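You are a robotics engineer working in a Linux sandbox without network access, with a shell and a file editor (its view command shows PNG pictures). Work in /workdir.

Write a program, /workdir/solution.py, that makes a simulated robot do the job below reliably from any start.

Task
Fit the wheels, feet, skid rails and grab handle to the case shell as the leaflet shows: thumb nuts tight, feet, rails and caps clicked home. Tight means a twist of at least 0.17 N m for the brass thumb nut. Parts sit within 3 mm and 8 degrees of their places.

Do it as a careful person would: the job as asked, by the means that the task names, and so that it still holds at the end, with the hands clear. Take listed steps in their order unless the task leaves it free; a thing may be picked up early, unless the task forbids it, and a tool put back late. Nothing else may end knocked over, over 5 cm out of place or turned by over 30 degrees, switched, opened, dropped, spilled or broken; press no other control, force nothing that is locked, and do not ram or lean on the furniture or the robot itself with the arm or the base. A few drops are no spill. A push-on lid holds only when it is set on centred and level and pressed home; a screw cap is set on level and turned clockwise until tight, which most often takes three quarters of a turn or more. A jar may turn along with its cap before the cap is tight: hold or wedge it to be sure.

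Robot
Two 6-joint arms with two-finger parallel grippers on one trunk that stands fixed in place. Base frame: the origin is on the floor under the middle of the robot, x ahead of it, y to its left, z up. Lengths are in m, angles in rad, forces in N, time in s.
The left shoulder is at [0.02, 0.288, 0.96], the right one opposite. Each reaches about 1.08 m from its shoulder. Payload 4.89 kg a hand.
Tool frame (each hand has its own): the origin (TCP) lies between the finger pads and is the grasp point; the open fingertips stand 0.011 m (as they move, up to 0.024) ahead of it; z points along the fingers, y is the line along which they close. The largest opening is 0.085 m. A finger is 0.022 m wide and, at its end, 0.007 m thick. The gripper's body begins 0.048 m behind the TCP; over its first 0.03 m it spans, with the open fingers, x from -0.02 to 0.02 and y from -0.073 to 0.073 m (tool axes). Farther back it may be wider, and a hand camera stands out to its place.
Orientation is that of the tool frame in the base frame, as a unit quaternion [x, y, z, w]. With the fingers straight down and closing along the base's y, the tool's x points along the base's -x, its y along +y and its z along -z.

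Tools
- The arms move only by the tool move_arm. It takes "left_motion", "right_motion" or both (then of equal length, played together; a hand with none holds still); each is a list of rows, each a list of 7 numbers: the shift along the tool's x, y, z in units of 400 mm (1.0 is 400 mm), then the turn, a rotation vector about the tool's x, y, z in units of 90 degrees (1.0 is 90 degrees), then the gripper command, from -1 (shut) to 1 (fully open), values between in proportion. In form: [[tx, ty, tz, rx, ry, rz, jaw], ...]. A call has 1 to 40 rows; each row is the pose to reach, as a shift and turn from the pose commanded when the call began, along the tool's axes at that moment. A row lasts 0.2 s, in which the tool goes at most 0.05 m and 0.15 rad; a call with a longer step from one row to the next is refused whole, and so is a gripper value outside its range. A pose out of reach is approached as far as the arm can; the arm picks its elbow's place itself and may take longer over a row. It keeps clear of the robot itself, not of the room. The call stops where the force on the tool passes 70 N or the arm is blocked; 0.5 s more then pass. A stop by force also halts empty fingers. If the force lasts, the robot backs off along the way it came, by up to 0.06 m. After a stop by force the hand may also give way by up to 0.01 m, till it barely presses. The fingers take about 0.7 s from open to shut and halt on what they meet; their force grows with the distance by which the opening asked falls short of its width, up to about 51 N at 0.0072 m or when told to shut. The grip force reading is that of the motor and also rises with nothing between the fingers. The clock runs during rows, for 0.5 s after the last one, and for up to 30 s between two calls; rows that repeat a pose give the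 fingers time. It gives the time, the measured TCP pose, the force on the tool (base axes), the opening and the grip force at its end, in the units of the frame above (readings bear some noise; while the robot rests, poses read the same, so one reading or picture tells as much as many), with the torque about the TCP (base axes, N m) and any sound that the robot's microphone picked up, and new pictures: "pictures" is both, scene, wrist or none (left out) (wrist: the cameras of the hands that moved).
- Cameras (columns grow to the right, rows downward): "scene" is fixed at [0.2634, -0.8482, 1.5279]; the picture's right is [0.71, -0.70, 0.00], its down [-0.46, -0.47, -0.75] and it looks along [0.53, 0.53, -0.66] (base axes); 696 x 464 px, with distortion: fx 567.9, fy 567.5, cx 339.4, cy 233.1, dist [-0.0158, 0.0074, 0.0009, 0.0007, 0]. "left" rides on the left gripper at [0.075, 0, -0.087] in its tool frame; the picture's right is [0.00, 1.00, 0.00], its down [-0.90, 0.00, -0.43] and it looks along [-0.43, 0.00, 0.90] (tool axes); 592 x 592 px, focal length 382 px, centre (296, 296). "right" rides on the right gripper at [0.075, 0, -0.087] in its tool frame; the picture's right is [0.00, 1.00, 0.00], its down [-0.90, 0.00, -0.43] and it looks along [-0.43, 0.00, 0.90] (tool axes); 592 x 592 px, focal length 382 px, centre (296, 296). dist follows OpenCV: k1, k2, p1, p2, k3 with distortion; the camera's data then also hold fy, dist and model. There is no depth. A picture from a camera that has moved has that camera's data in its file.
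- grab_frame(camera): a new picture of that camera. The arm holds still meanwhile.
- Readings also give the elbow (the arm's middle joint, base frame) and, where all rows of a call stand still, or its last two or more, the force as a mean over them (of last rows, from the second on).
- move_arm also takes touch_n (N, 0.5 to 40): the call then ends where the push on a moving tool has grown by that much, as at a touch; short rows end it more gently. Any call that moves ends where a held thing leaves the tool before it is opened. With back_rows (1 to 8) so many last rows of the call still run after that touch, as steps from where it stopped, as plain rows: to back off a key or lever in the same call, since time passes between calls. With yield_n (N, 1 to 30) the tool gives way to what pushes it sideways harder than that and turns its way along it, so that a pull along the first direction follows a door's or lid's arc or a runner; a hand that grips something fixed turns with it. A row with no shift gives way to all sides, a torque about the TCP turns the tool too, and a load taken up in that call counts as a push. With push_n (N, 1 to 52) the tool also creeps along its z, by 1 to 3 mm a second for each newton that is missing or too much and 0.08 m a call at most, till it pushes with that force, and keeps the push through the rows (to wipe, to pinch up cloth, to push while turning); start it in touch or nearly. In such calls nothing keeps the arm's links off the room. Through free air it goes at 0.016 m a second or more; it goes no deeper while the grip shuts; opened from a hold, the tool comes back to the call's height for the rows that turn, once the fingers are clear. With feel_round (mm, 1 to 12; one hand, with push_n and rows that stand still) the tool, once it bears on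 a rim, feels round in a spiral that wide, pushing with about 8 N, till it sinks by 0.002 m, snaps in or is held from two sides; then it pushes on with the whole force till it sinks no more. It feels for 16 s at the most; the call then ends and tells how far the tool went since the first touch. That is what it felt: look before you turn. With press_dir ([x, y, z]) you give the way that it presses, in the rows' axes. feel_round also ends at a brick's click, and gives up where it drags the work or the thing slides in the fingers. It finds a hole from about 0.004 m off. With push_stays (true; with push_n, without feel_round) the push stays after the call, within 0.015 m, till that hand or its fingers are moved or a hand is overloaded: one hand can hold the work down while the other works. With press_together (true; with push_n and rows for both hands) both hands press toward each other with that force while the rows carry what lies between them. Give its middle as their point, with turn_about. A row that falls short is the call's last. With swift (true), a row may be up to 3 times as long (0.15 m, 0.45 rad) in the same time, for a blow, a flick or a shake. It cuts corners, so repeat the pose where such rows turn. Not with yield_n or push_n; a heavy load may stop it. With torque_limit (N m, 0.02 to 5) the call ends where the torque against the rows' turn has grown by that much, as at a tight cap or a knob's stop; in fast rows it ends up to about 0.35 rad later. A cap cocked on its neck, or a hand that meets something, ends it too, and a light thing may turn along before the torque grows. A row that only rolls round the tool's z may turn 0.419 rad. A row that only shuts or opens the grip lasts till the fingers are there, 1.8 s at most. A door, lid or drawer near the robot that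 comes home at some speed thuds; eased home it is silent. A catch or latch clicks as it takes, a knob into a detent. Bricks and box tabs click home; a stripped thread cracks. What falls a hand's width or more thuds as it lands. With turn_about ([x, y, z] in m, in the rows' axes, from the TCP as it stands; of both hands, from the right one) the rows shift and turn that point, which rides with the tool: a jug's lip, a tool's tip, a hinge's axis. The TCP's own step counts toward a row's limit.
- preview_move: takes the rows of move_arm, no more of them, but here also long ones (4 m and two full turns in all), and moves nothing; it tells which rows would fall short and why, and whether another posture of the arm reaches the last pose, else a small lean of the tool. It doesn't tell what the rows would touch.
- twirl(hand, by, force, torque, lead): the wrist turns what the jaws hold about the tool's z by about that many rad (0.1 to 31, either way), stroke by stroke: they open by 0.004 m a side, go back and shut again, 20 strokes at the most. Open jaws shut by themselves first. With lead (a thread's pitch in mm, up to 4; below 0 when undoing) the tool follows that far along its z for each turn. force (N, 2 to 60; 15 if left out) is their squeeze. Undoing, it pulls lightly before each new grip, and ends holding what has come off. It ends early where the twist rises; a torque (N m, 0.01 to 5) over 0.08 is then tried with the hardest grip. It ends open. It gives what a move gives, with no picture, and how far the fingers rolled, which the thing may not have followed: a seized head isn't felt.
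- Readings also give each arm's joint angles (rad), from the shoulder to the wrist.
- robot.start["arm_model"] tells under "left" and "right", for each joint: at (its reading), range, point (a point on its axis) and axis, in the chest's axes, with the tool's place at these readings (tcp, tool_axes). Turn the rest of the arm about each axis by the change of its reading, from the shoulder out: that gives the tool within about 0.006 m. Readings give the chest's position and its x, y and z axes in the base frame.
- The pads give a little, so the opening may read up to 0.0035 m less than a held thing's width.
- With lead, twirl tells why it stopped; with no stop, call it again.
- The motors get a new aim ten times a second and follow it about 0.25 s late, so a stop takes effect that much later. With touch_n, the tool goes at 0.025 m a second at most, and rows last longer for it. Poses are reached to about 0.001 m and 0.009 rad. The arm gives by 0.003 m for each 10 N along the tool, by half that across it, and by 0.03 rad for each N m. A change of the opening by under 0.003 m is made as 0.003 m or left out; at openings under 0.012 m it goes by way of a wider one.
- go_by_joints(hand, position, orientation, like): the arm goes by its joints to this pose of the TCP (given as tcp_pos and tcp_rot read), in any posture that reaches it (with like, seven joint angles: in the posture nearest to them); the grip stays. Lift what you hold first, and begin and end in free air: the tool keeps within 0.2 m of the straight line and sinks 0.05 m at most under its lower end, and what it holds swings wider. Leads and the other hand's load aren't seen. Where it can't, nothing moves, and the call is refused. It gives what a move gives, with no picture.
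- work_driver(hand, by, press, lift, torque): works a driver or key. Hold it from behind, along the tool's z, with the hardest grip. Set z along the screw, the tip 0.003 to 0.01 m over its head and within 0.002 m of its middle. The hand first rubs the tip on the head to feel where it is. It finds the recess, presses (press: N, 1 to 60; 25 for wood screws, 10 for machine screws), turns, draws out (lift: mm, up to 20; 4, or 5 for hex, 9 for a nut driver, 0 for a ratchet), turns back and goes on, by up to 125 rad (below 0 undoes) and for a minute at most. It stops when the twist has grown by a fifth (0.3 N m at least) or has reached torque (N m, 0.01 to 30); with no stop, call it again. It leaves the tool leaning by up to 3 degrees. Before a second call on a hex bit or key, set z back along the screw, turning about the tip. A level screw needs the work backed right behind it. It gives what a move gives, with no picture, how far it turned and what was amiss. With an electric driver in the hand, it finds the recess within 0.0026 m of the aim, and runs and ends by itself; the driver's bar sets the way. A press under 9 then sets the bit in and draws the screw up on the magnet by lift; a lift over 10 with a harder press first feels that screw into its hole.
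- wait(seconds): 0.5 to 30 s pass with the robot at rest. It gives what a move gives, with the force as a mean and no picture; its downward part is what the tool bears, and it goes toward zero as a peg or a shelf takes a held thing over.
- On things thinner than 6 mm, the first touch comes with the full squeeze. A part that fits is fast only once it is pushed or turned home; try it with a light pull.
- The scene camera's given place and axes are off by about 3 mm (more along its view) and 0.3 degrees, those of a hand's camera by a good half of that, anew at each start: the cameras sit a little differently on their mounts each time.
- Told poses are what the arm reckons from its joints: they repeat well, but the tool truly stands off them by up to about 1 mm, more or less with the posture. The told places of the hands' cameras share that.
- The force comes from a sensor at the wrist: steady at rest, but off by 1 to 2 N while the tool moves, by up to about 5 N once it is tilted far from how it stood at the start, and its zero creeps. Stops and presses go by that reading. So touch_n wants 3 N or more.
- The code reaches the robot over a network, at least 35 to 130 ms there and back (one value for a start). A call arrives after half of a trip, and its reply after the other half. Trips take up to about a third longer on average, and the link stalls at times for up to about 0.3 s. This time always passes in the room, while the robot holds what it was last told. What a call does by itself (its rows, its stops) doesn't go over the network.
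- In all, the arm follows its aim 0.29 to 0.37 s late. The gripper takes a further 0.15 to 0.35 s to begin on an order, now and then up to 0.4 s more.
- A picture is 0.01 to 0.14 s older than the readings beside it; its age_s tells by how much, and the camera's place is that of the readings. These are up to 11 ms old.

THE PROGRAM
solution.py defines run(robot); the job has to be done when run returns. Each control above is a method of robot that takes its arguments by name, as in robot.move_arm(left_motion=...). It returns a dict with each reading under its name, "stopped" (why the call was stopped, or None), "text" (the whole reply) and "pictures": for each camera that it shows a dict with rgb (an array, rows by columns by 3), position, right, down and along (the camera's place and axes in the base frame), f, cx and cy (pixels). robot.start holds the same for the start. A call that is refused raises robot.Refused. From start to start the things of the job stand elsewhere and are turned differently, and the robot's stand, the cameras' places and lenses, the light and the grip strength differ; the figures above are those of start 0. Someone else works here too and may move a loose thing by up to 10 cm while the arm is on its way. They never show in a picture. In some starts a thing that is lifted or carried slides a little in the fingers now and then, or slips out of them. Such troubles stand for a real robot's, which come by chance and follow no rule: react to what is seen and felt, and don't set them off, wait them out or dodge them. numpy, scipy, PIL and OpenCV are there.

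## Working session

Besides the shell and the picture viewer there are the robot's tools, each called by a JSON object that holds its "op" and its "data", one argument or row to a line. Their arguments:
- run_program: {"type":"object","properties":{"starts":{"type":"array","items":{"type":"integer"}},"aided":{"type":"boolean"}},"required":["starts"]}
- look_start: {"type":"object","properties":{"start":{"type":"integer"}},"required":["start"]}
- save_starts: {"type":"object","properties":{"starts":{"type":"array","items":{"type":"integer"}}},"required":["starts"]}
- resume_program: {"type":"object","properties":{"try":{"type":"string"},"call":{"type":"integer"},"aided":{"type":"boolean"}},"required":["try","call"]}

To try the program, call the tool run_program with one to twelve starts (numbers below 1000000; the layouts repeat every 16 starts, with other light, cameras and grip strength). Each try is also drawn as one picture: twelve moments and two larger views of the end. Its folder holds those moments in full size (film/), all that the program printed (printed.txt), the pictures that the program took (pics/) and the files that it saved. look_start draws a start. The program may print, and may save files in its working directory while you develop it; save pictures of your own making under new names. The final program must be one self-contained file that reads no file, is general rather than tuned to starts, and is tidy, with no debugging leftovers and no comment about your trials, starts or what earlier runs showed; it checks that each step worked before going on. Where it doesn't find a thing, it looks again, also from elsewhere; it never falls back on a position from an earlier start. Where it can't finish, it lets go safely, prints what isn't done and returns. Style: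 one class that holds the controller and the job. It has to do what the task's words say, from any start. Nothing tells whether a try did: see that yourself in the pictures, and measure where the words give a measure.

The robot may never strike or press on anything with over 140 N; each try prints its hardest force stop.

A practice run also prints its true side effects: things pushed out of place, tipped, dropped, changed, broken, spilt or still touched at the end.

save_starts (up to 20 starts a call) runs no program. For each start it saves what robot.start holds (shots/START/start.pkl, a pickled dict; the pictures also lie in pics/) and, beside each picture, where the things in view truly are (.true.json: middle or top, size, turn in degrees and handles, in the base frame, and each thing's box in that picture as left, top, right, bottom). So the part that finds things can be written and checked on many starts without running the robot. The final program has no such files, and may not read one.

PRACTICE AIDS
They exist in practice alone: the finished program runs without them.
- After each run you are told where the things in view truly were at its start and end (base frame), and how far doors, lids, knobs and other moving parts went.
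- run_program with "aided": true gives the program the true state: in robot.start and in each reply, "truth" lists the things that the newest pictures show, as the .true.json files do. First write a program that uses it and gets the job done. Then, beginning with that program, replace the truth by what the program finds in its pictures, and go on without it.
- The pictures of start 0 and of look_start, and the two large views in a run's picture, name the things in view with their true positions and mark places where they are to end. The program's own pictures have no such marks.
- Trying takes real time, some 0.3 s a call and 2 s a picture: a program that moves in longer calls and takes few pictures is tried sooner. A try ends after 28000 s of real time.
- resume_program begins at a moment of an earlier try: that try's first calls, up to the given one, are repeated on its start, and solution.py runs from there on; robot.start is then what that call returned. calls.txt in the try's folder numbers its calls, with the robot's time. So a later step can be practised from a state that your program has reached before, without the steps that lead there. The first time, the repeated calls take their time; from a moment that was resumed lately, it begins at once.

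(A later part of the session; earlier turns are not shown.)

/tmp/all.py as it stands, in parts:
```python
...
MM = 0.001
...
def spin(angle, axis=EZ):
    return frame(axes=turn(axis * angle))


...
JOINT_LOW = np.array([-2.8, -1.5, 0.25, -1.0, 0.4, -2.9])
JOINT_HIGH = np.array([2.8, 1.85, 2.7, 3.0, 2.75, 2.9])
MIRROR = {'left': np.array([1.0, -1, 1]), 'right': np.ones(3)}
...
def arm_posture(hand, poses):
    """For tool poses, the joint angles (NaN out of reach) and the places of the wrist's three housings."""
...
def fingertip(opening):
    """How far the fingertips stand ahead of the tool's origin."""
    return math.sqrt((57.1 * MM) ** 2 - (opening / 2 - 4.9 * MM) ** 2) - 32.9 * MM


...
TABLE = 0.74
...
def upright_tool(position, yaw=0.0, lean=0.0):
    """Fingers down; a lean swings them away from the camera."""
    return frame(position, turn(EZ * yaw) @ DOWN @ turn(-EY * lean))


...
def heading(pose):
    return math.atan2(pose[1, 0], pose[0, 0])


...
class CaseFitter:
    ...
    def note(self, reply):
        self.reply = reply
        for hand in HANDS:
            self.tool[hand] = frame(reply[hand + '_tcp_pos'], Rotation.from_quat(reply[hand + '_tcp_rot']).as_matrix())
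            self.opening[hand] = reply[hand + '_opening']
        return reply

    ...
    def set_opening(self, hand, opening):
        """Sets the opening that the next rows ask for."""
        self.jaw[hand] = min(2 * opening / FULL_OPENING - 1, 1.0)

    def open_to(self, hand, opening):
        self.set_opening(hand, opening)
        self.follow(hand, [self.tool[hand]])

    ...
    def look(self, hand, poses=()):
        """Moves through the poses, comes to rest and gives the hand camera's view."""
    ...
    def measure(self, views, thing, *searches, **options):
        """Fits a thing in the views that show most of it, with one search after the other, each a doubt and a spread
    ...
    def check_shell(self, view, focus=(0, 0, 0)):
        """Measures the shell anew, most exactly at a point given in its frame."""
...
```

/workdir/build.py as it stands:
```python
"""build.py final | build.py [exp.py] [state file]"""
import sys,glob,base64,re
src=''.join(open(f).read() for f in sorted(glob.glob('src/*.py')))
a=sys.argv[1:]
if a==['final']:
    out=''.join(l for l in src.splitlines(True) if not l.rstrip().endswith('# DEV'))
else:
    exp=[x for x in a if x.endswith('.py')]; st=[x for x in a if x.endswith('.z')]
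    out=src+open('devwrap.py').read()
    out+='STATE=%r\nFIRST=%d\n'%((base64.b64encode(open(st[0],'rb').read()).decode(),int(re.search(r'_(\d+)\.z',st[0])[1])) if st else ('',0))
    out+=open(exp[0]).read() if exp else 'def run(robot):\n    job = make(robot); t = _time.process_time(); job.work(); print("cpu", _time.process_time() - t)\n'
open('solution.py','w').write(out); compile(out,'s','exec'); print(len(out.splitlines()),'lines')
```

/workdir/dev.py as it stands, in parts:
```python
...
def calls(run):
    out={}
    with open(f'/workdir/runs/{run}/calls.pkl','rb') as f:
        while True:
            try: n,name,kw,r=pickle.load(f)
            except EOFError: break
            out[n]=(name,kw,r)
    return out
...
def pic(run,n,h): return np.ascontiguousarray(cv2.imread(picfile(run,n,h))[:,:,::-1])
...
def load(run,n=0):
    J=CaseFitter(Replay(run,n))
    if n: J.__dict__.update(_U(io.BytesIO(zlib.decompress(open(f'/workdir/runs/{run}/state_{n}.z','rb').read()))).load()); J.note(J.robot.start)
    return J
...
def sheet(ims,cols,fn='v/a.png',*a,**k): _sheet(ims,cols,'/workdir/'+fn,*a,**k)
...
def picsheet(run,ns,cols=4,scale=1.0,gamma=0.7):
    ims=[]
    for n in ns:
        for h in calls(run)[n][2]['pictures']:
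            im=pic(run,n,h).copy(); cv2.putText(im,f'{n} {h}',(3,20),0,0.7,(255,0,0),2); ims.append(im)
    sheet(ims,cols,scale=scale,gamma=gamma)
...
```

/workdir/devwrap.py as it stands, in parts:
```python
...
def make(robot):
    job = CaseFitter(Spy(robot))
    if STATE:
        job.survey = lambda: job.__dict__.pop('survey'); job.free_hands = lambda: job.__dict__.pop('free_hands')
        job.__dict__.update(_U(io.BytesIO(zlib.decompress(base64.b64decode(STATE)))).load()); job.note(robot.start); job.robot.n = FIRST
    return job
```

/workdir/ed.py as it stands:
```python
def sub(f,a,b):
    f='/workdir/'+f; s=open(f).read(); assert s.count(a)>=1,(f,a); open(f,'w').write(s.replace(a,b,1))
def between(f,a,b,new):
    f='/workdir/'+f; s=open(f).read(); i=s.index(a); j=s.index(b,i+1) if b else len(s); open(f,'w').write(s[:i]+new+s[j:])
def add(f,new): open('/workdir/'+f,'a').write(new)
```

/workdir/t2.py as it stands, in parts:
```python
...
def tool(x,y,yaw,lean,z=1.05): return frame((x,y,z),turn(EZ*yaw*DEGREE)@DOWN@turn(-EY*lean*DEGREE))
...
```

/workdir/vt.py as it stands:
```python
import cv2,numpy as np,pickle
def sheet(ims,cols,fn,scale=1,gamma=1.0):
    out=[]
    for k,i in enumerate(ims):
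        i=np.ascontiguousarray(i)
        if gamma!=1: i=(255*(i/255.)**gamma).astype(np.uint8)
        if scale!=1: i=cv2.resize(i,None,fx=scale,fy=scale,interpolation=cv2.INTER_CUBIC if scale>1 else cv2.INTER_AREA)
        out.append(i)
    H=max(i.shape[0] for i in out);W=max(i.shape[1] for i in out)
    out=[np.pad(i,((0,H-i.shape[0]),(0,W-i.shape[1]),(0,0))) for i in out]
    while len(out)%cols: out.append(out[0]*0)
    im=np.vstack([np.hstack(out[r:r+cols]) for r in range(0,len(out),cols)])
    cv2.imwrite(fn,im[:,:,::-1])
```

```bash
cd /workdir && cat > t.py <<'E'
from dev import *
R='014_start19'
picsheet(R,[119,123,125,127,129,132],3,1.0)
c=calls(R)
for n in range(119,131):
    nm,kw,r=c[n]; print(n,nm,r['time'],r['right_tcp_pos'],np.round(Rotation.from_quat(r['right_tcp_rot']).as_euler('xyz',True),1),r['right_wrist_force'],r['right_ft_torque'],r['right_opening'],r['right_grasp_force'])
print(c[124][2]['text']); print(c[128][2]['text'])
E
python t.py
```

```text
119 move_arm 384.0 [0.7921, -0.2583, 0.8655] [-179.9    0.3 -172.9] [-0.3, -0.2, 0.1] [0.0, -0.06, 0.02] 0.0235 47.0
120 move_arm 385.5 [0.7906, -0.2584, 0.8607] [-179.9    0.3 -172.9] [-0.4, -0.2, 0.3] [0.02, -0.07, 0.01] 0.0235 46.8
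121 move_arm 386.4 [0.7923, -0.2583, 0.8578] [ 179.8   -0.1 -173.3] [-0.3, -0.8, 0.2] [0.09, -0.06, -0.01] 0.0235 46.7
122 move_arm 387.6 [0.7921, -0.2584, 0.8548] [ 179.8    0.  -173.5] [-1.0, -0.9, 1.8] [0.1, -0.11, -0.01] 0.0235 47.0
123 move_arm 388.9 [0.7921, -0.2584, 0.8548] [ 179.8    0.  -173.5] [-0.7, -0.7, 0.5] [0.1, -0.09, -0.02] 0.0235 46.2
124 twirl 418.7 [0.7918, -0.2582, 0.8539] [ 179.2    0.7 -174. ] [-0.2, -0.1, 0.3] [0.0, -0.05, 0.0] 0.0356 0.2
125 move_arm 420.1 [0.7918, -0.2582, 0.8539] [ 179.2    0.7 -174. ] [-0.3, -0.2, 0.3] [0.01, -0.06, 0.01] 0.0356 0.0
126 twirl 450.9 [0.7916, -0.2599, 0.8538] [ 178.4    0.8 -175.4] [-0.2, -0.3, 0.1] [-0.01, -0.05, 0.01] 0.0356 0.0
127 move_arm 452.3 [0.7916, -0.2599, 0.8538] [ 178.4    0.8 -175.4] [-0.7, -0.2, 0.2] [-0.01, -0.12, 0.02] 0.0356 0.1
128 twirl 493.4 [0.7904, -0.2617, 0.8533] [ 178.9    1.4 -146. ] [-0.5, -0.3, 0.5] [0.02, -0.08, 0.0] 0.0 38.0
129 move_arm 495.3 [0.7904, -0.2617, 0.8533] [ 178.9    1.4 -146. ] [-0.4, -0.8, 0.7] [0.08, -0.08, -0.01] 0.0339 0.2
130 move_arm 497.1 [0.7904, -0.2617, 0.8533] [ 178.9    1.4 -146. ] [-0.4, -0.9, 0.9] [0.1, -0.07, 0.0] 0.03 0.1
time: 418.7
left_tcp_pos: [0.45, 0.5501, 1.0499]
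left_tcp_rot: [0.0, 1.0, 0.002, -0.001]
left_wrist_force: [0.4, 0.6, 0.5]
left_mean force: [0.45, 0.75, 0.35]
left_ft_torque: [-0.07, 0.06, 0.0]
left_opening: 0.0456
left_grasp_force: 0.0
left_joint angles: [-0.651, -0.223, 0.0, 2.007, 1.782, 1.574, -0.651]
left_elbow: [-0.0111, 0.3569, 1.374]
right_tcp_pos: [0.7918, -0.2582, 0.8539]
right_tcp_rot: [-0.052, 0.999, 0.007, 0.006]
right_wrist_force: [-0.2, -0.1, 0.3]
right_mean force: [-0.34, -0.21, 0.34]
right_ft_torque: [0.0, -0.05, 0.0]
right_opening: 0.0356
right_grasp_force: 0.2
right_joint angles: [0.033, 0.737, 0.0, 1.311, 2.058, 1.557, -0.072]
right_elbow: [0.345, -0.404, 1.2749]
chest position: [0.0001, 0.0, 0.9602]
chest axes: [[1.0, 0.0, 0.0], [0.0, 1.0, 0.0], [0.0, 0.0, 1.0]]
fingers rolled: 6.301
strokes: 4
time: 493.4
left_tcp_pos: [0.45, 0.5502, 1.0499]
left_tcp_rot: [0.0, 1.0, 0.002, -0.001]
left_wrist_force: [0.7, 0.4, 0.0]
left_mean force: [0.78, 0.5, 0.26]
left_ft_torque: [-0.04, 0.1, 0.02]
left_opening: 0.0456
left_grasp_force: 0.1
left_joint angles: [-0.651, -0.223, 0.0, 2.007, 1.782, 1.574, -0.651]
left_elbow: [-0.0111, 0.3569, 1.374]
right_tcp_pos: [0.7904, -0.2617, 0.8533]
right_tcp_rot: [-0.292, 0.956, 0.013, 0.009]
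right_wrist_force: [-0.5, -0.3, 0.5]
right_mean force: [-0.39, -0.42, 0.51]
right_ft_torque: [0.02, -0.08, 0.0]
right_opening: 0.0
right_grasp_force: 38.0
right_joint angles: [0.024, 0.731, 0.0, 1.321, 2.065, 1.543, -0.567]
right_elbow: [0.344, -0.406, 1.2762]
chest position: [0.0001, 0.0, 0.9602]
chest axes: [[1.0, 0.0, 0.0], [0.0, 1.0, 0.0], [0.0, 0.0, 1.0]]
fingers rolled: 2.618
strokes: 2
stopped: the grip shut on nothing
```

View /workdir/v/a.png

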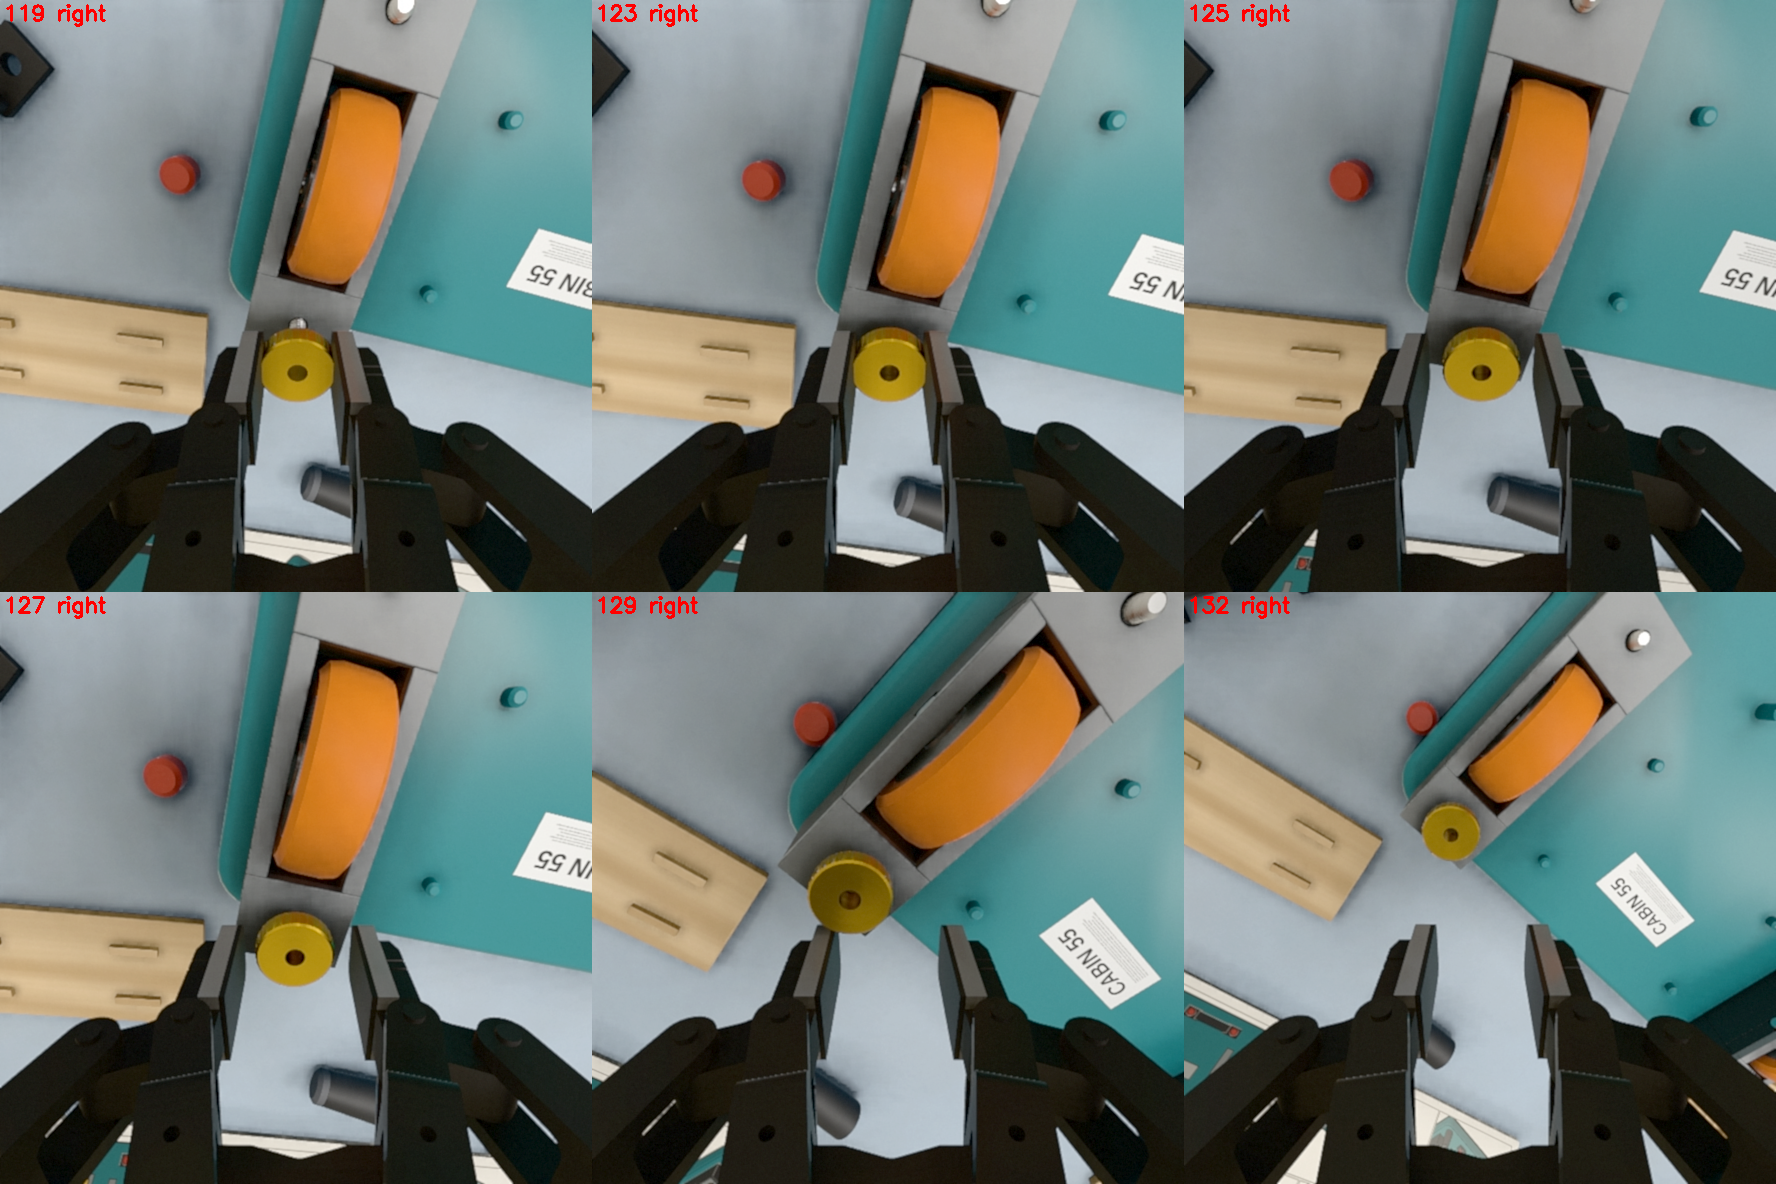

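```bash
cd /workdir && ls runs/014_start19 | head -30; cat > x4.py <<'E'
def tr(J, *names):
    for t in J.reply.get('truth') or []:
        if any(n in t['name'] for n in names): print('      ', {k: v for k, v in t.items() if k not in ('box',)})
def run(robot):
    J = make(robot); part = J.held; h = part.hand
    J.look(h); print(J.reply['truth'][0]); tr(J, 'nut', 'shell')
    for k in range(10):
        J.note(J.robot.twirl(hand=h, by=1.5, lead=1, torque=0.26))
        J.dev('twirl', J.reply['stopped'], J.tool[h][:3,3]*1000, J.reply[h + '_ft_torque'], J.opening[h])
        J.set_opening(h, J.opening[h]); J.look(h); tr(J, 'nut', 'shell')
E
python build.py x4.py runs/014_start19/state_122.z
```

```text
calls.pkl
calls.txt
film
film.png
fits.pkl
pics
printed.txt
solution.py
state_110.z
state_122.z
state_144.z
state_173.z
state_20.z
state_35.z
state_49.z
state_70.z
state_83.z
state_97.z
1548 lines
```

{"op": "resume_program", "data": {
  "try": "014_start19",
  "call": 122,
  "aided": true
}}

```text
start 19: the program ran to its end; ended at 568 s after 21 calls; force stops 0; side effects: none; picture: runs/015_start19/film.png
truly, at the start (base frame, m): teal case shell middle [0.807, -0.113, 0.785], turned -87.0 degrees; black wheel housing middle [0.723, 0.142, 0.759], turned -86.0 degrees; orange case wheel middle [0.878, -0.349, 0.78], turned 178.0 degrees; grey axle keeper middle [0.894, 0.218, 0.759], turned -90.0 degrees; black wheel housing middle [0.713, 0.222, 0.759], turned -102.0 degrees; orange case wheel middle [0.875, -0.439, 0.78], turned 178.0 degrees; grey axle keeper middle [0.893, 0.128, 0.759], turned -90.0 degrees; black grab handle middle [0.753, -0.44, 0.757], turned 135.0 degrees; black case foot middle [0.976, -0.199, 0.754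], turned -106.0 degrees; grey skid rail middle [0.95, 0.337, 0.748], turned -116.0 degrees; red handle cap middle [0.654, -0.314, 0.747], turned 74.0 degrees; black case foot middle [1.03, -0.54, 0.754], turned -53.0 degrees; grey skid rail middle [0.734, 0.349, 0.748], turned 33.0 degrees; red handle cap middle [0.754, -0.324, 0.747], turned -115.0 degrees; brass thumb nut middle [0.783, -0.565, 0.746], turned -18.0 degrees; brass thumb nut middle [0.719, -0.545, 0.746], turned -30.0 degrees
truly, at the end (base frame, m): teal case shell middle [0.732, -0.113, 0.785], turned -98.0 degrees; black wheel housing middle [0.74, -0.252, 0.799], turned -98.0 degrees; orange case wheel middle [0.74, -0.252, 0.814], turned 171.0 degrees; grey axle keeper middle [0.779, 0.016, 0.821], turned -98.0 degrees; black wheel housing middle [0.78, 0.016, 0.799], turned -98.0 degrees; orange case wheel middle [0.78, 0.015, 0.814], turned 172.0 degrees; grey axle keeper middle [0.74, -0.252, 0.821], turned -98.0 degrees; black grab handle middle [0.753, -0.44, 0.757], turned 135.0 degrees; black case foot middle [0.976, -0.199, 0.754], turned -106.0 degrees; grey skid rail middle [0.95, 0.337, 0.748], turned -116.0 degrees; red handle cap middle [0.654, -0.314, 0.747], turned 74.0 degrees; black case foot middle [1.03, -0.54, 0.754], turned -53.0 degrees; grey skid rail middle [0.734, 0.349, 0.748], turned 33.0 degrees; red handle cap middle [0.754, -0.324, 0.747], turned -115.0 degrees; brass thumb nut middle [0.783, -0.565, 0.746], turned -18.0 degrees; brass thumb nut middle [0.719, -0.545, 0.746], turned -30.0 degrees
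top_z': [0.74, 0.752]}
       {'name': 'brass thumb nut', 'centre': [0.719, -0.545, 0.746], 'size': [0.025, 0.024, 0.012], 'yaw': -30.0, 'tilt': 0, 'foot_top_z': [0.74, 0.752]}
  [136] twirl: fingers rolled: 1.501 | strokes: 2
[136 510s] twirl None [ 791.7 -258.6  854.7] [0.04, -0.07, 0.0] 0.036
       {'name': 'teal case shell', 'centre': [0.732, -0.113, 0.785], 'size': [0.34, 0.204, 0.091], 'yaw': -98.0, 'tilt': 0, 'foot_top_z': [0.74, 0.83]}
       {'name': 'brass thumb nut', 'centre': [0.783, -0.565, 0.746], 'size': [0.025, 0.024, 0.012], 'yaw': -18.0, 'tilt': 0, 'foot_top_z': [0.74, 0.752]}
       {'name': 'brass thumb nut', 'centre': [0.719, -0.545, 0.746], 'size': [0.025, 0.024, 0.012], 'yaw': -30.0, 'tilt': 0, 'foot_top_z': [0.74, 0.752]}
  [138] twirl: fingers rolled: 1.501 | strokes: 2
[138 527s] twirl None [ 791.7 -258.5  855. ] [-0.03, -0.11, 0.0] 0.037
       {'name': 'teal case shell', 'centre': [0.732, -0.113, 0.785], 'size': [0.34, 0.204, 0.091], 'yaw': -98.0, 'tilt': 0, 'foot_top_z': [0.74, 0.83]}
       {'name': 'brass thumb nut', 'centre': [0.783, -0.565, 0.746], 'size': [0.025, 0.024, 0.012], 'yaw': -18.0, 'tilt': 0, 'foot_top_z': [0.74, 0.752]}
       {'name': 'brass thumb nut', 'centre': [0.719, -0.545, 0.746], 'size': [0.025, 0.024, 0.012], 'yaw': -30.0, 'tilt': 0, 'foot_top_z': [0.74, 0.752]}
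  [140] twirl: fingers rolled: 1.501 | strokes: 2
[140 550s] twirl None [ 791.8 -258.5  855.2] [0.01, -0.05, 0.01] 0.036
       {'name': 'teal case shell', 'centre': [0.732, -0.113, 0.785], 'size': [0.34, 0.204, 0.091], 'yaw': -98.0, 'tilt': 0, 'foot_top_z': [0.74, 0.83]}
       {'name': 'brass thumb nut', 'centre': [0.783, -0.565, 0.746], 'size': [0.025, 0.024, 0.012], 'yaw': -18.0, 'tilt': 0, 'foot_top_z': [0.74, 0.752]}
       {'name': 'brass thumb nut', 'centre': [0.719, -0.545, 0.746], 'size': [0.025, 0.024, 0.012], 'yaw': -30.0, 'tilt': 0, 'foot_top_z': [0.74, 0.752]}
  [142] twirl: fingers rolled: 1.501 | strokes: 2
[142 567s] twirl None [ 791.8 -258.5  855.2] [-0.03, -0.1, 0.01] 0.037
       {'name': 'teal case shell', 'centre': [0.732, -0.113, 0.785], 'size': [0.34, 0.204, 0.091], 'yaw': -98.0, 'tilt': 0, 'foot_top_z': [0.74, 0.83]}
       {'name': 'brass thumb nut', 'centre': [0.783, -0.565, 0.746], 'size': [0.025, 0.024, 0.012], 'yaw': -18.0, 'tilt': 0, 'foot_top_z': [0.74, 0.752]}
       {'name': 'brass thumb nut', 'centre': [0.719, -0.545, 0.746], 'size': [0.025, 0.024, 0.012], 'yaw': -30.0, 'tilt': 0, 'foot_top_z': [0.74, 0.752]}
```

```bash
cd /workdir && grep -v "0.746\]" runs/015_start19/printed.txt | cut -c1-220 | head -50; cat > t.py <<'E'
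from dev import *
R='015_start19'
ims=[]
for n in range(123,144,2):
    im=pic(R,n,'right')[280:440,216:376].copy(); im=cv2.resize(im,None,fx=2.5,fy=2.5,interpolation=cv2.INTER_CUBIC); cv2.putText(im,str(n),(3,20),0,0.7,(255,0,0),2); ims.append(im)
sheet(ims,4)
print([t['name'] for t in calls(R)[143][2]['truth']])
E
python t.py
```

```text
{'name': 'teal case shell', 'centre': [0.732, -0.113, 0.785], 'size': [0.34, 0.204, 0.091], 'yaw': -98.0, 'tilt': 0, 'foot_top_z': [0.74, 0.83]}
       {'name': 'teal case shell', 'centre': [0.732, -0.113, 0.785], 'size': [0.34, 0.204, 0.091], 'yaw': -98.0, 'tilt': 0, 'foot_top_z': [0.74, 0.83]}
  [124] twirl: fingers rolled: 1.501 | strokes: 2
[124 397s] twirl None [ 792.3 -257.8  854.5] [0.01, -0.08, 0.01] 0.036
       {'name': 'teal case shell', 'centre': [0.732, -0.113, 0.785], 'size': [0.34, 0.204, 0.091], 'yaw': -98.0, 'tilt': 0, 'foot_top_z': [0.74, 0.83]}
  [126] twirl: fingers rolled: 1.501 | strokes: 2
[126 413s] twirl None [ 792.4 -258.   854.5] [0.05, -0.01, 0.0] 0.036
       {'name': 'teal case shell', 'centre': [0.732, -0.113, 0.785], 'size': [0.34, 0.204, 0.091], 'yaw': -98.0, 'tilt': 0, 'foot_top_z': [0.74, 0.83]}
  [128] twirl: fingers rolled: 1.501 | strokes: 2
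[128 429s] twirl None [ 792.4 -258.   854.5] [-0.01, -0.04, 0.02] 0.037
       {'name': 'teal case shell', 'centre': [0.732, -0.113, 0.785], 'size': [0.34, 0.204, 0.091], 'yaw': -98.0, 'tilt': 0, 'foot_top_z': [0.74, 0.83]}
  [130] twirl: fingers rolled: 1.501 | strokes: 2
[130 453s] twirl None [ 791.4 -258.4  854.9] [0.06, -0.04, 0.01] 0.037
       {'name': 'teal case shell', 'centre': [0.732, -0.113, 0.785], 'size': [0.34, 0.204, 0.091], 'yaw': -98.0, 'tilt': 0, 'foot_top_z': [0.74, 0.83]}
  [132] twirl: fingers rolled: 1.501 | strokes: 2
[132 470s] twirl None [ 791.5 -258.1  855. ] [0.04, -0.1, 0.01] 0.037
       {'name': 'teal case shell', 'centre': [0.732, -0.113, 0.785], 'size': [0.34, 0.204, 0.091], 'yaw': -98.0, 'tilt': 0, 'foot_top_z': [0.74, 0.83]}
  [134] twirl: fingers rolled: 1.501 | strokes: 2
[134 486s] twirl None [ 791.9 -258.2  854.9] [0.0, -0.19, 0.0] 0.037
       {'name': 'teal case shell', 'centre': [0.732, -0.113, 0.785], 'size': [0.34, 0.204, 0.091], 'yaw': -98.0, 'tilt': 0, 'foot_top_z': [0.74, 0.83]}
  [136] twirl: fingers rolled: 1.501 | strokes: 2
[136 510s] twirl None [ 791.7 -258.6  854.7] [0.04, -0.07, 0.0] 0.036
       {'name': 'teal case shell', 'centre': [0.732, -0.113, 0.785], 'size': [0.34, 0.204, 0.091], 'yaw': -98.0, 'tilt': 0, 'foot_top_z': [0.74, 0.83]}
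  [138] twirl: fingers rolled: 1.501 | strokes: 2
[138 527s] twirl None [ 791.7 -258.5  855. ] [-0.03, -0.11, 0.0] 0.037
       {'name': 'teal case shell', 'centre': [0.732, -0.113, 0.785], 'size': [0.34, 0.204, 0.091], 'yaw': -98.0, 'tilt': 0, 'foot_top_z': [0.74, 0.83]}
  [140] twirl: fingers rolled: 1.501 | strokes: 2
[140 550s] twirl None [ 791.8 -258.5  855.2] [0.01, -0.05, 0.01] 0.036
       {'name': 'teal case shell', 'centre': [0.732, -0.113, 0.785], 'size': [0.34, 0.204, 0.091], 'yaw': -98.0, 'tilt': 0, 'foot_top_z': [0.74, 0.83]}
  [142] twirl: fingers rolled: 1.501 | strokes: 2
[142 567s] twirl None [ 791.8 -258.5  855.2] [-0.03, -0.1, 0.01] 0.037
       {'name': 'teal case shell', 'centre': [0.732, -0.113, 0.785], 'size': [0.34, 0.204, 0.091], 'yaw': -98.0, 'tilt': 0, 'foot_top_z': [0.74, 0.83]}
['teal case shell', 'black wheel housing', 'orange case wheel', 'grey axle keeper', 'black wheel housing', 'orange case wheel', 'grey axle keeper', 'black grab handle', 'black case foot', 'grey skid rail', 'red handle cap', 'black case foot', 'grey skid rail', 'red handle cap', 'brass thumb nut', 'brass thumb nut']
```

View /workdir/v/a.png

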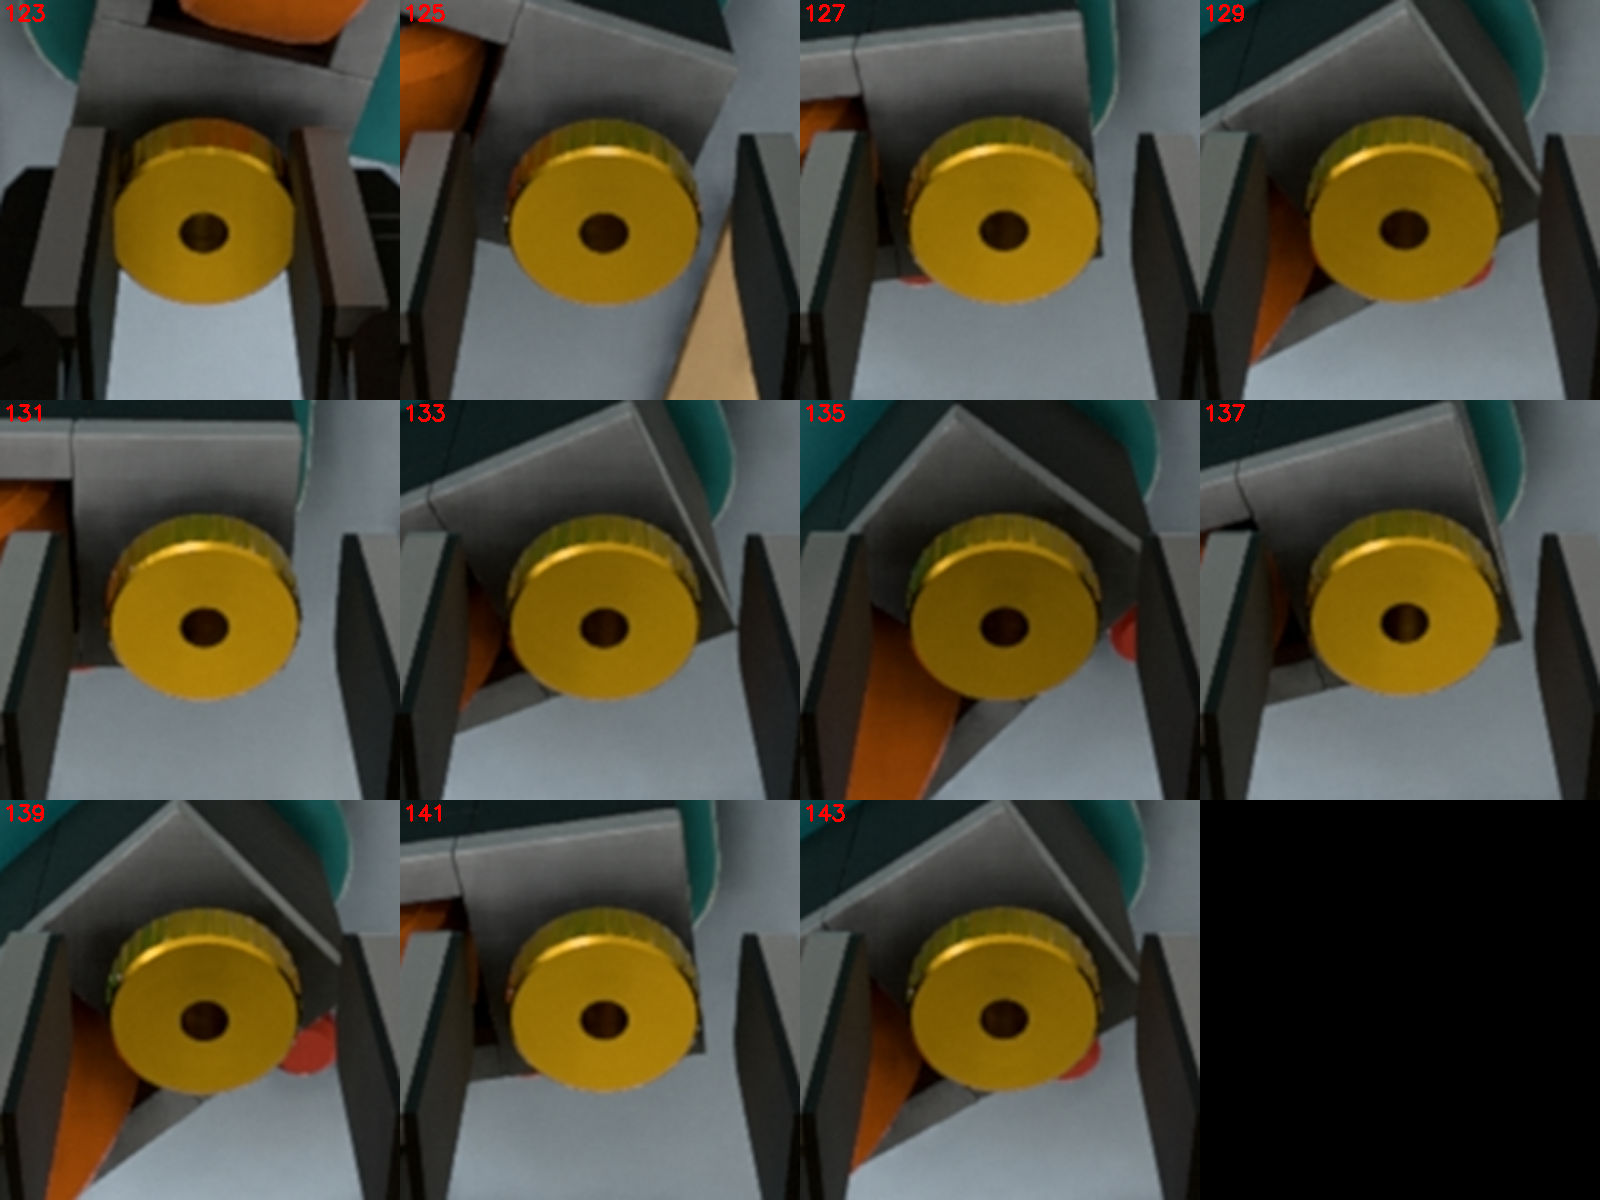

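```bash
cd /workdir && cat > t.py <<'E'
from dev import *
s=pickle.load(open('/workdir/shots/0/start.pkl','rb'))
m=s['arm_model']['right']
print({k:(v if k!='joints' else [(j['at'],j['range']) for j in v]) for k,v in m.items()} if isinstance(m,dict) else m)
E
python t.py; ls -la --time-style=full-iso runs/014_start19/solution.py runs/014_start19/film.png runs/014_start19/pics | head -8; ls -la --time-style=full-iso runs/014_start19/pics | tail -2
```

```text
{'at': [0.09529, -0.05934, 0.0, 1.8141, 1.75388, 1.56975, 0.09477], 'range': [[-2.96706, 2.96706], [-1.65806, 1.95477], [0.0, 0.0], [0.03491, 2.86234], [-1.15192, 4.76475], [-2.96706, 2.96706], [-3.05433, 3.05433]], 'point': [[0.06, -0.42, 0.0], [0.0469, -0.2826, 0.0], [0.0469, -0.2826, 0.0], [0.0343, -0.4154, 0.4243], [0.4179, -0.3787, 0.3525], [0.4058, -0.2523, 0.3525], [0.5053, -0.2427, 0.2525]], 'axis': [[0.0, 0.0, 1.0], [-0.0952, 0.9955, 0.0], [0.0, 0.0, 0.0], [-0.0952, 0.9955, 0.0], [0.0952, -0.9955, 0.0], [-0.9955, -0.0952, 0.0008], [-0.0009, 0.0009, -1.0]], 'slides': [False, False, False, False, False, False, False], 'tcp': [0.5051, -0.2426, 0.1104], 'tool_axes': [[-1.0, -0.0006, 0.0009], [-0.0006, 1.0, 0.0009], [-0.0009, 0.0009, -1.0]]}
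-rw-r--r-- 1 agent agent 1498958 1970-01-01 00:00:00.000000000 +0000 runs/014_start19/film.png
-rw-r--r-- 1 agent agent   80267 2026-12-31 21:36:51.593129253 +0000 runs/014_start19/solution.py

runs/014_start19/pics:
total 35252
drwxr-xr-x 2 agent agent  12288 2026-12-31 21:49:39.784455456 +0000 .
drwxr-xr-x 4 agent agent   4096 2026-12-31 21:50:10.762108913 +0000 ..
-rw-r--r-- 1 agent agent    193 1970-01-01 00:00:00.000000000 +0000 000_left.json
-rw-r--r-- 1 agent agent    198 1970-01-01 00:00:00.000000000 +0000 218_right.json
-rw-r--r-- 1 agent agent 376818 1970-01-01 00:00:00.000000000 +0000 218_right.png
```

```bash
cd /workdir && cat > x4.py <<'E'
def strokes(hand, beside):
    roll = arm_posture(hand, beside)[0][5] * MIRROR[hand][1]
    first = -math.pi * math.ceil(roll / math.pi + 1e-9)
    return max(first - 0.55, JOINT_LOW[5] - roll), min(first + math.pi + 0.55, JOINT_HIGH[5] - roll)
def roll(J, hand, angle, step, before=(), after=(), **o):
    n = math.ceil(abs(angle) / step); z = before[-1] if before else 0
    rows = [(z0, 0) for z0 in before] + [(z, angle * k / n) for k in range(1, n + 1)] + [(z0, angle) for z0 in after]
    J.note(J.robot.move_arm(**{hand + '_motion': [[0, 0, z / 0.4, 0, 0, a / (math.pi / 2), J.jaw[hand]] for z, a in rows]}, **o))
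    r = J.reply
    J.dev('roll', angle, r['stopped'], J.tool[hand][:3, 3] * 1000, J.tool[hand][:2,2]*1000, r[hand + '_joint angles'][6], r[hand + '_wrist_force'], r[hand + '_ft_torque'], J.opening[hand])
    return r['stopped']
def run(robot):
    J = make(robot); part = J.held; h = part.hand
    stud = (J.shell.pose @ part.seat)[:3, 3]
    beside = upright_tool((*J.tool[h][:2, 3], TABLE + 90 * MM + fingertip(part.width)), heading(J.shell.pose) + math.pi / 2)
    a, b = strokes(h, beside)
    print(a, b, arm_posture(h, np.array([beside @ spin(x) for x in (a, 0, b)]))[0][:, 5], J.reply[h + '_joint angles'])
    now = arm_posture(h, J.tool[h])[0][5] * MIRROR[h][1] - arm_posture(h, beside)[0][5] * MIRROR[h][1]
    roll(J, h, a - now, 0.4)
    total = 0
    for k in range(12):
        J.set_opening(h, 0)
        if total + (b - a) < 5.2 * 2 * math.pi:
            st = roll(J, h, b - a, 0.4, (0, 0.5 * MM), torque_limit=0.15); total += b - a
        else:
            J.dev_save('slow'); J.open_to(h, 0)
            for j in range(int((b - a) / 0.25)):
                st = roll(J, h, 0.25, 0.05, torque_limit=0.2); total += 0.25
                if st or abs(J.reply[h + '_ft_torque'][2]) > 0.2: J.dev('total', total / 2 / math.pi); J.dev_save('tight'); J.look(h); return
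            roll(J, h, (b - a) % 0.25 + 1e-3, 0.05); total += (b - a) % 0.25
        J.dev('total', total / 2 / math.pi)
        if st: return
        J.set_opening(h, 31 * MM)
        roll(J, h, a - b, 0.4, (0, -7 * MM, -7 * MM), (-7 * MM,))
        v = J.look(h, [beside @ spin(a)])
        part.pose = J.shell.pose @ part.seat
        pose, match = J.measure([v], part, ((0.5, 0.5, 8, 0, 0, 0), 20)); J.dev_fit('nut', part, pose, match)
        J.check_shell(v, part.seat[:3, 3])
E
python build.py x4.py runs/014_start19/state_122.z
```

```text
1576 lines
```

{"op": "resume_program", "data": {
  "try": "014_start19",
  "call": 122
}}

```text
start 19: the program crashed; ended at 472 s after 28 calls; force stops 0; side effects: none; picture: runs/016_start19/film.png
truly, at the start (base frame, m): teal case shell middle [0.807, -0.113, 0.785], turned -87.0 degrees; black wheel housing middle [0.723, 0.142, 0.759], turned -86.0 degrees; orange case wheel middle [0.878, -0.349, 0.78], turned 178.0 degrees; grey axle keeper middle [0.894, 0.218, 0.759], turned -90.0 degrees; black wheel housing middle [0.713, 0.222, 0.759], turned -102.0 degrees; orange case wheel middle [0.875, -0.439, 0.78], turned 178.0 degrees; grey axle keeper middle [0.893, 0.128, 0.759], turned -90.0 degrees; black grab handle middle [0.753, -0.44, 0.757], turned 135.0 degrees; black case foot middle [0.976, -0.199, 0.754], turned -106.0 degrees; grey skid rail middle [0.95, 0.337, 0.748], turned -116.0 degrees; red handle cap middle [0.654, -0.314, 0.747], turned 74.0 degrees; black case foot middle [1.03, -0.54, 0.754], turned -53.0 degrees; grey skid rail middle [0.734, 0.349, 0.748], turned 33.0 degrees; red handle cap middle [0.754, -0.324, 0.747], turned -115.0 degrees; brass thumb nut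 middle [0.783, -0.565, 0.746], turned -18.0 degrees; brass thumb nut middle [0.719, -0.545, 0.746], turned -30.0 degrees
truly, at the end (base frame, m): teal case shell middle [0.732, -0.113, 0.785], turned -98.0 degrees; black wheel housing middle [0.741, -0.251, 0.799], turned -98.0 degrees; orange case wheel middle [0.741, -0.251, 0.814], turned 172.0 degrees; grey axle keeper middle [0.779, 0.016, 0.821], turned -98.0 degrees; black wheel housing middle [0.78, 0.016, 0.799], turned -98.0 degrees; orange case wheel middle [0.78, 0.015, 0.814], turned 172.0 degrees; grey axle keeper middle [0.74, -0.251, 0.821], turned -98.0 degrees; black grab handle middle [0.753, -0.44, 0.757], turned 135.0 degrees; black case foot middle [0.976, -0.199, 0.754], turned -106.0 degrees; grey skid rail middle [0.95, 0.337, 0.748], turned -116.0 degrees; red handle cap middle [0.654, -0.314, 0.747], turned 74.0 degrees; black case foot middle [1.03, -0.54, 0.754], turned -53.0 degrees; grey skid rail middle [0.734, 0.349, 0.748], turned 33.0 degrees; red handle cap middle [0.754, -0.324, 0.747], turned -115.0 degrees; brass thumb nut middle [0.783, -0.565, 0.746], turned -18.0 degrees; brass thumb nut middle [0.719, -0.545, 0.746], turned -30.0 degrees
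3 None [ 791.8 -258.   852.8] [-0.68 -1.88] 0.731 [-0.2, -0.6, 0.5] [0.09, -0.07, 0.03] 0.024
[139 439s] total 3.466
[140 443s] roll -3.63 None [ 791.9 -257.8  860.1] [-0.62 -5.96] -2.896 [-0.5, -0.3, 0.1] [0.02, -0.09, 0.0] 0.031
[141 444s] nut thumb nut e0.81 c0.95 [ 1.9  -0.24  2.93] [-0.  0. -0.] 
[141 444s] shell shell e0.68 c0.98 [ 0.12 -0.1  -0.  ] [ 0.    0.   -0.03] 
[141 444s]    6dof [0.11 0.05 0.  ] -0.053
[142 448s] roll 3.63 None [ 791.6 -258.1  853.3] [-2.4   5.12] 0.73 [-4.6, -0.7, 1.4] [-0.01, -0.07, 0.04] 0.024
[142 448s] total 4.044
[143 452s] roll -3.63 None [ 792.4 -258.2  860.5] [-1.79  2.19] -2.902 [-0.4, -0.6, 0.3] [0.06, -0.08, 0.01] 0.031
[144 453s] nut thumb nut e0.80 c0.95 [ 1.69 -0.22  2.46] [-0.  0. -0.] 
[144 453s] shell shell e0.69 c0.98 [-0.18 -0.04 -0.  ] [-0.  0.  0.] 
[144 453s]    6dof [0.12 0.07 0.  ] -0.033
[145 457s] roll 3.63 None [ 792.  -258.2  852.8] [-1.88  0.68] 0.73 [-2.9, 1.3, 1.0] [0.02, -0.1, 0.03] 0.024
[145 457s] total 4.622
[146 461s] roll -3.63 None [ 792.9 -258.5  859.9] [-1.79  2.19] -2.906 [-0.4, -0.4, -0.1] [0.03, -0.08, -0.02] 0.031
[147 462s] nut thumb nut e0.80 c0.96 [ 1.66 -0.37  1.57] [-0.  0.  0.] 
[147 462s] shell shell e0.70 c0.98 [ 0.15 -0.27 -0.  ] [ 0.    0.   -0.05] 
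[147 462s]    6dof [0.12 0.05 0.  ] -0.064
[148 467s] roll 3.63 None [ 792.4 -258.4  853.5] [ 1.2  -2.56] 0.737 [2.4, -1.4, 0.7] [-0.02, -0.11, 0.03] 0.025
[148 467s] total 5.199
[149 471s] roll -3.63 None [ 792.2 -257.9  860.4] [-1.57  4.19] -2.896 [-0.1, -0.5, 0.1] [0.04, -0.03, 0.0] 0.032
[150 472s] nut thumb nut e0.80 c0.96 [1.61 0.03 1.2 ] [-0.  0. -0.] 
[150 472s] shell shell e0.69 c0.98 [-0.08  0.17 -0.  ] [ 0.    0.   -0.03] 
[150 472s]    6dof [0.11 0.07 0.  ] -0.064
Traceback (most recent call last):
  File "solution.py", line 1564, in run
    J.dev_save('slow'); J.open_to(h, 0)
    ~~~~~~~~~~^^^^^^^^
  File "solution.py", line 1528, in _dev_save
    b = io.BytesIO(); _P(b).dump({k: v for k, v in self.__dict__.items() if k not in ('robot', 'reply', 'last_fit', 'candidates', 'views', 'view')})
                      ~~~~~~~~~~^^^^^^^^^^^^^^^^^^^^^^^^^^^^^^^^^^^^^^^^^^^^^^^^^^^^^^^^^^^^^^^^^^^^^^^^^^^^^^^^^^^^^^^^^^^^^^^^^^^^^^^^^^^^^^^^^^^^
AttributeError: Can't get local object 'make.<locals>.<lambda>'
```

```bash
cd /workdir && python - <<'E'
from ed import *
sub('devwrap.py',"'views', 'view')","'views', 'view', 'survey', 'free_hands')")
sub('x4.py',"""    roll(J, h, a - now, 0.4)
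    total = 0
""","""    total = 5.199 * 2 * math.pi; J.robot.n = 150
""")
E
python build.py x4.py runs/014_start19/state_122.z; head -12 runs/016_start19/printed.txt; tail -3 runs/016_start19/calls.txt
```

```text
1575 lines
-3.0797298769675088 0.55 [-2.9   0.18  0.73] [0.037, 0.744, 0.0, 1.295, 2.039, 1.567, -0.077]
[123 390s] roll -2.822 None [ 792.6 -258.2  853.9] [2.2  1.78] -2.894 [0.4, -0.4, -0.7] [0.03, 0.06, 0.02] 0.025
[124 393s] roll 3.63 None [ 792.  -258.5  853.5] [-1.75  6.99] 0.723 [-0.5, -0.2, -2.5] [-0.16, -0.04, 0.05] 0.025
[124 393s] total 0.578
[125 397s] roll -3.63 None [ 792.1 -258.6  861.1] [4.58 5.56] -2.902 [-0.7, -0.6, 0.2] [0.07, -0.11, -0.01] 0.031
[126 398s] nut thumb nut e0.86 c0.95 [0.14 0.31 6.16] [-0. -0. -0.] 
[126 398s] shell shell e0.68 c0.98 [-0.51  0.9  -0.  ] [ 0.    0.   -0.53] 
[126 398s]    6dof [0.05 0.14 0.  ] -0.235
[127 402s] roll 3.63 None [ 792.6 -258.8  853.4] [ 3.08 -3.24] 0.733 [2.4, -1.2, -0.1] [-0.03, -0.07, 0.02] 0.024
[127 402s] total 1.155
[128 406s] roll -3.63 None [ 792.  -257.9  860.9] [-1.79  2.19] -2.901 [-0.6, -0.6, 0.2] [0.05, -0.11, -0.01] 0.031
[129 408s] nut thumb nut e0.83 c0.95 [ 1.54 -0.06  5.48] [-0.  0.  0.] 
148 466.8 s move_arm
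149 470.7 s move_arm
150 472.1 s move_arm
```

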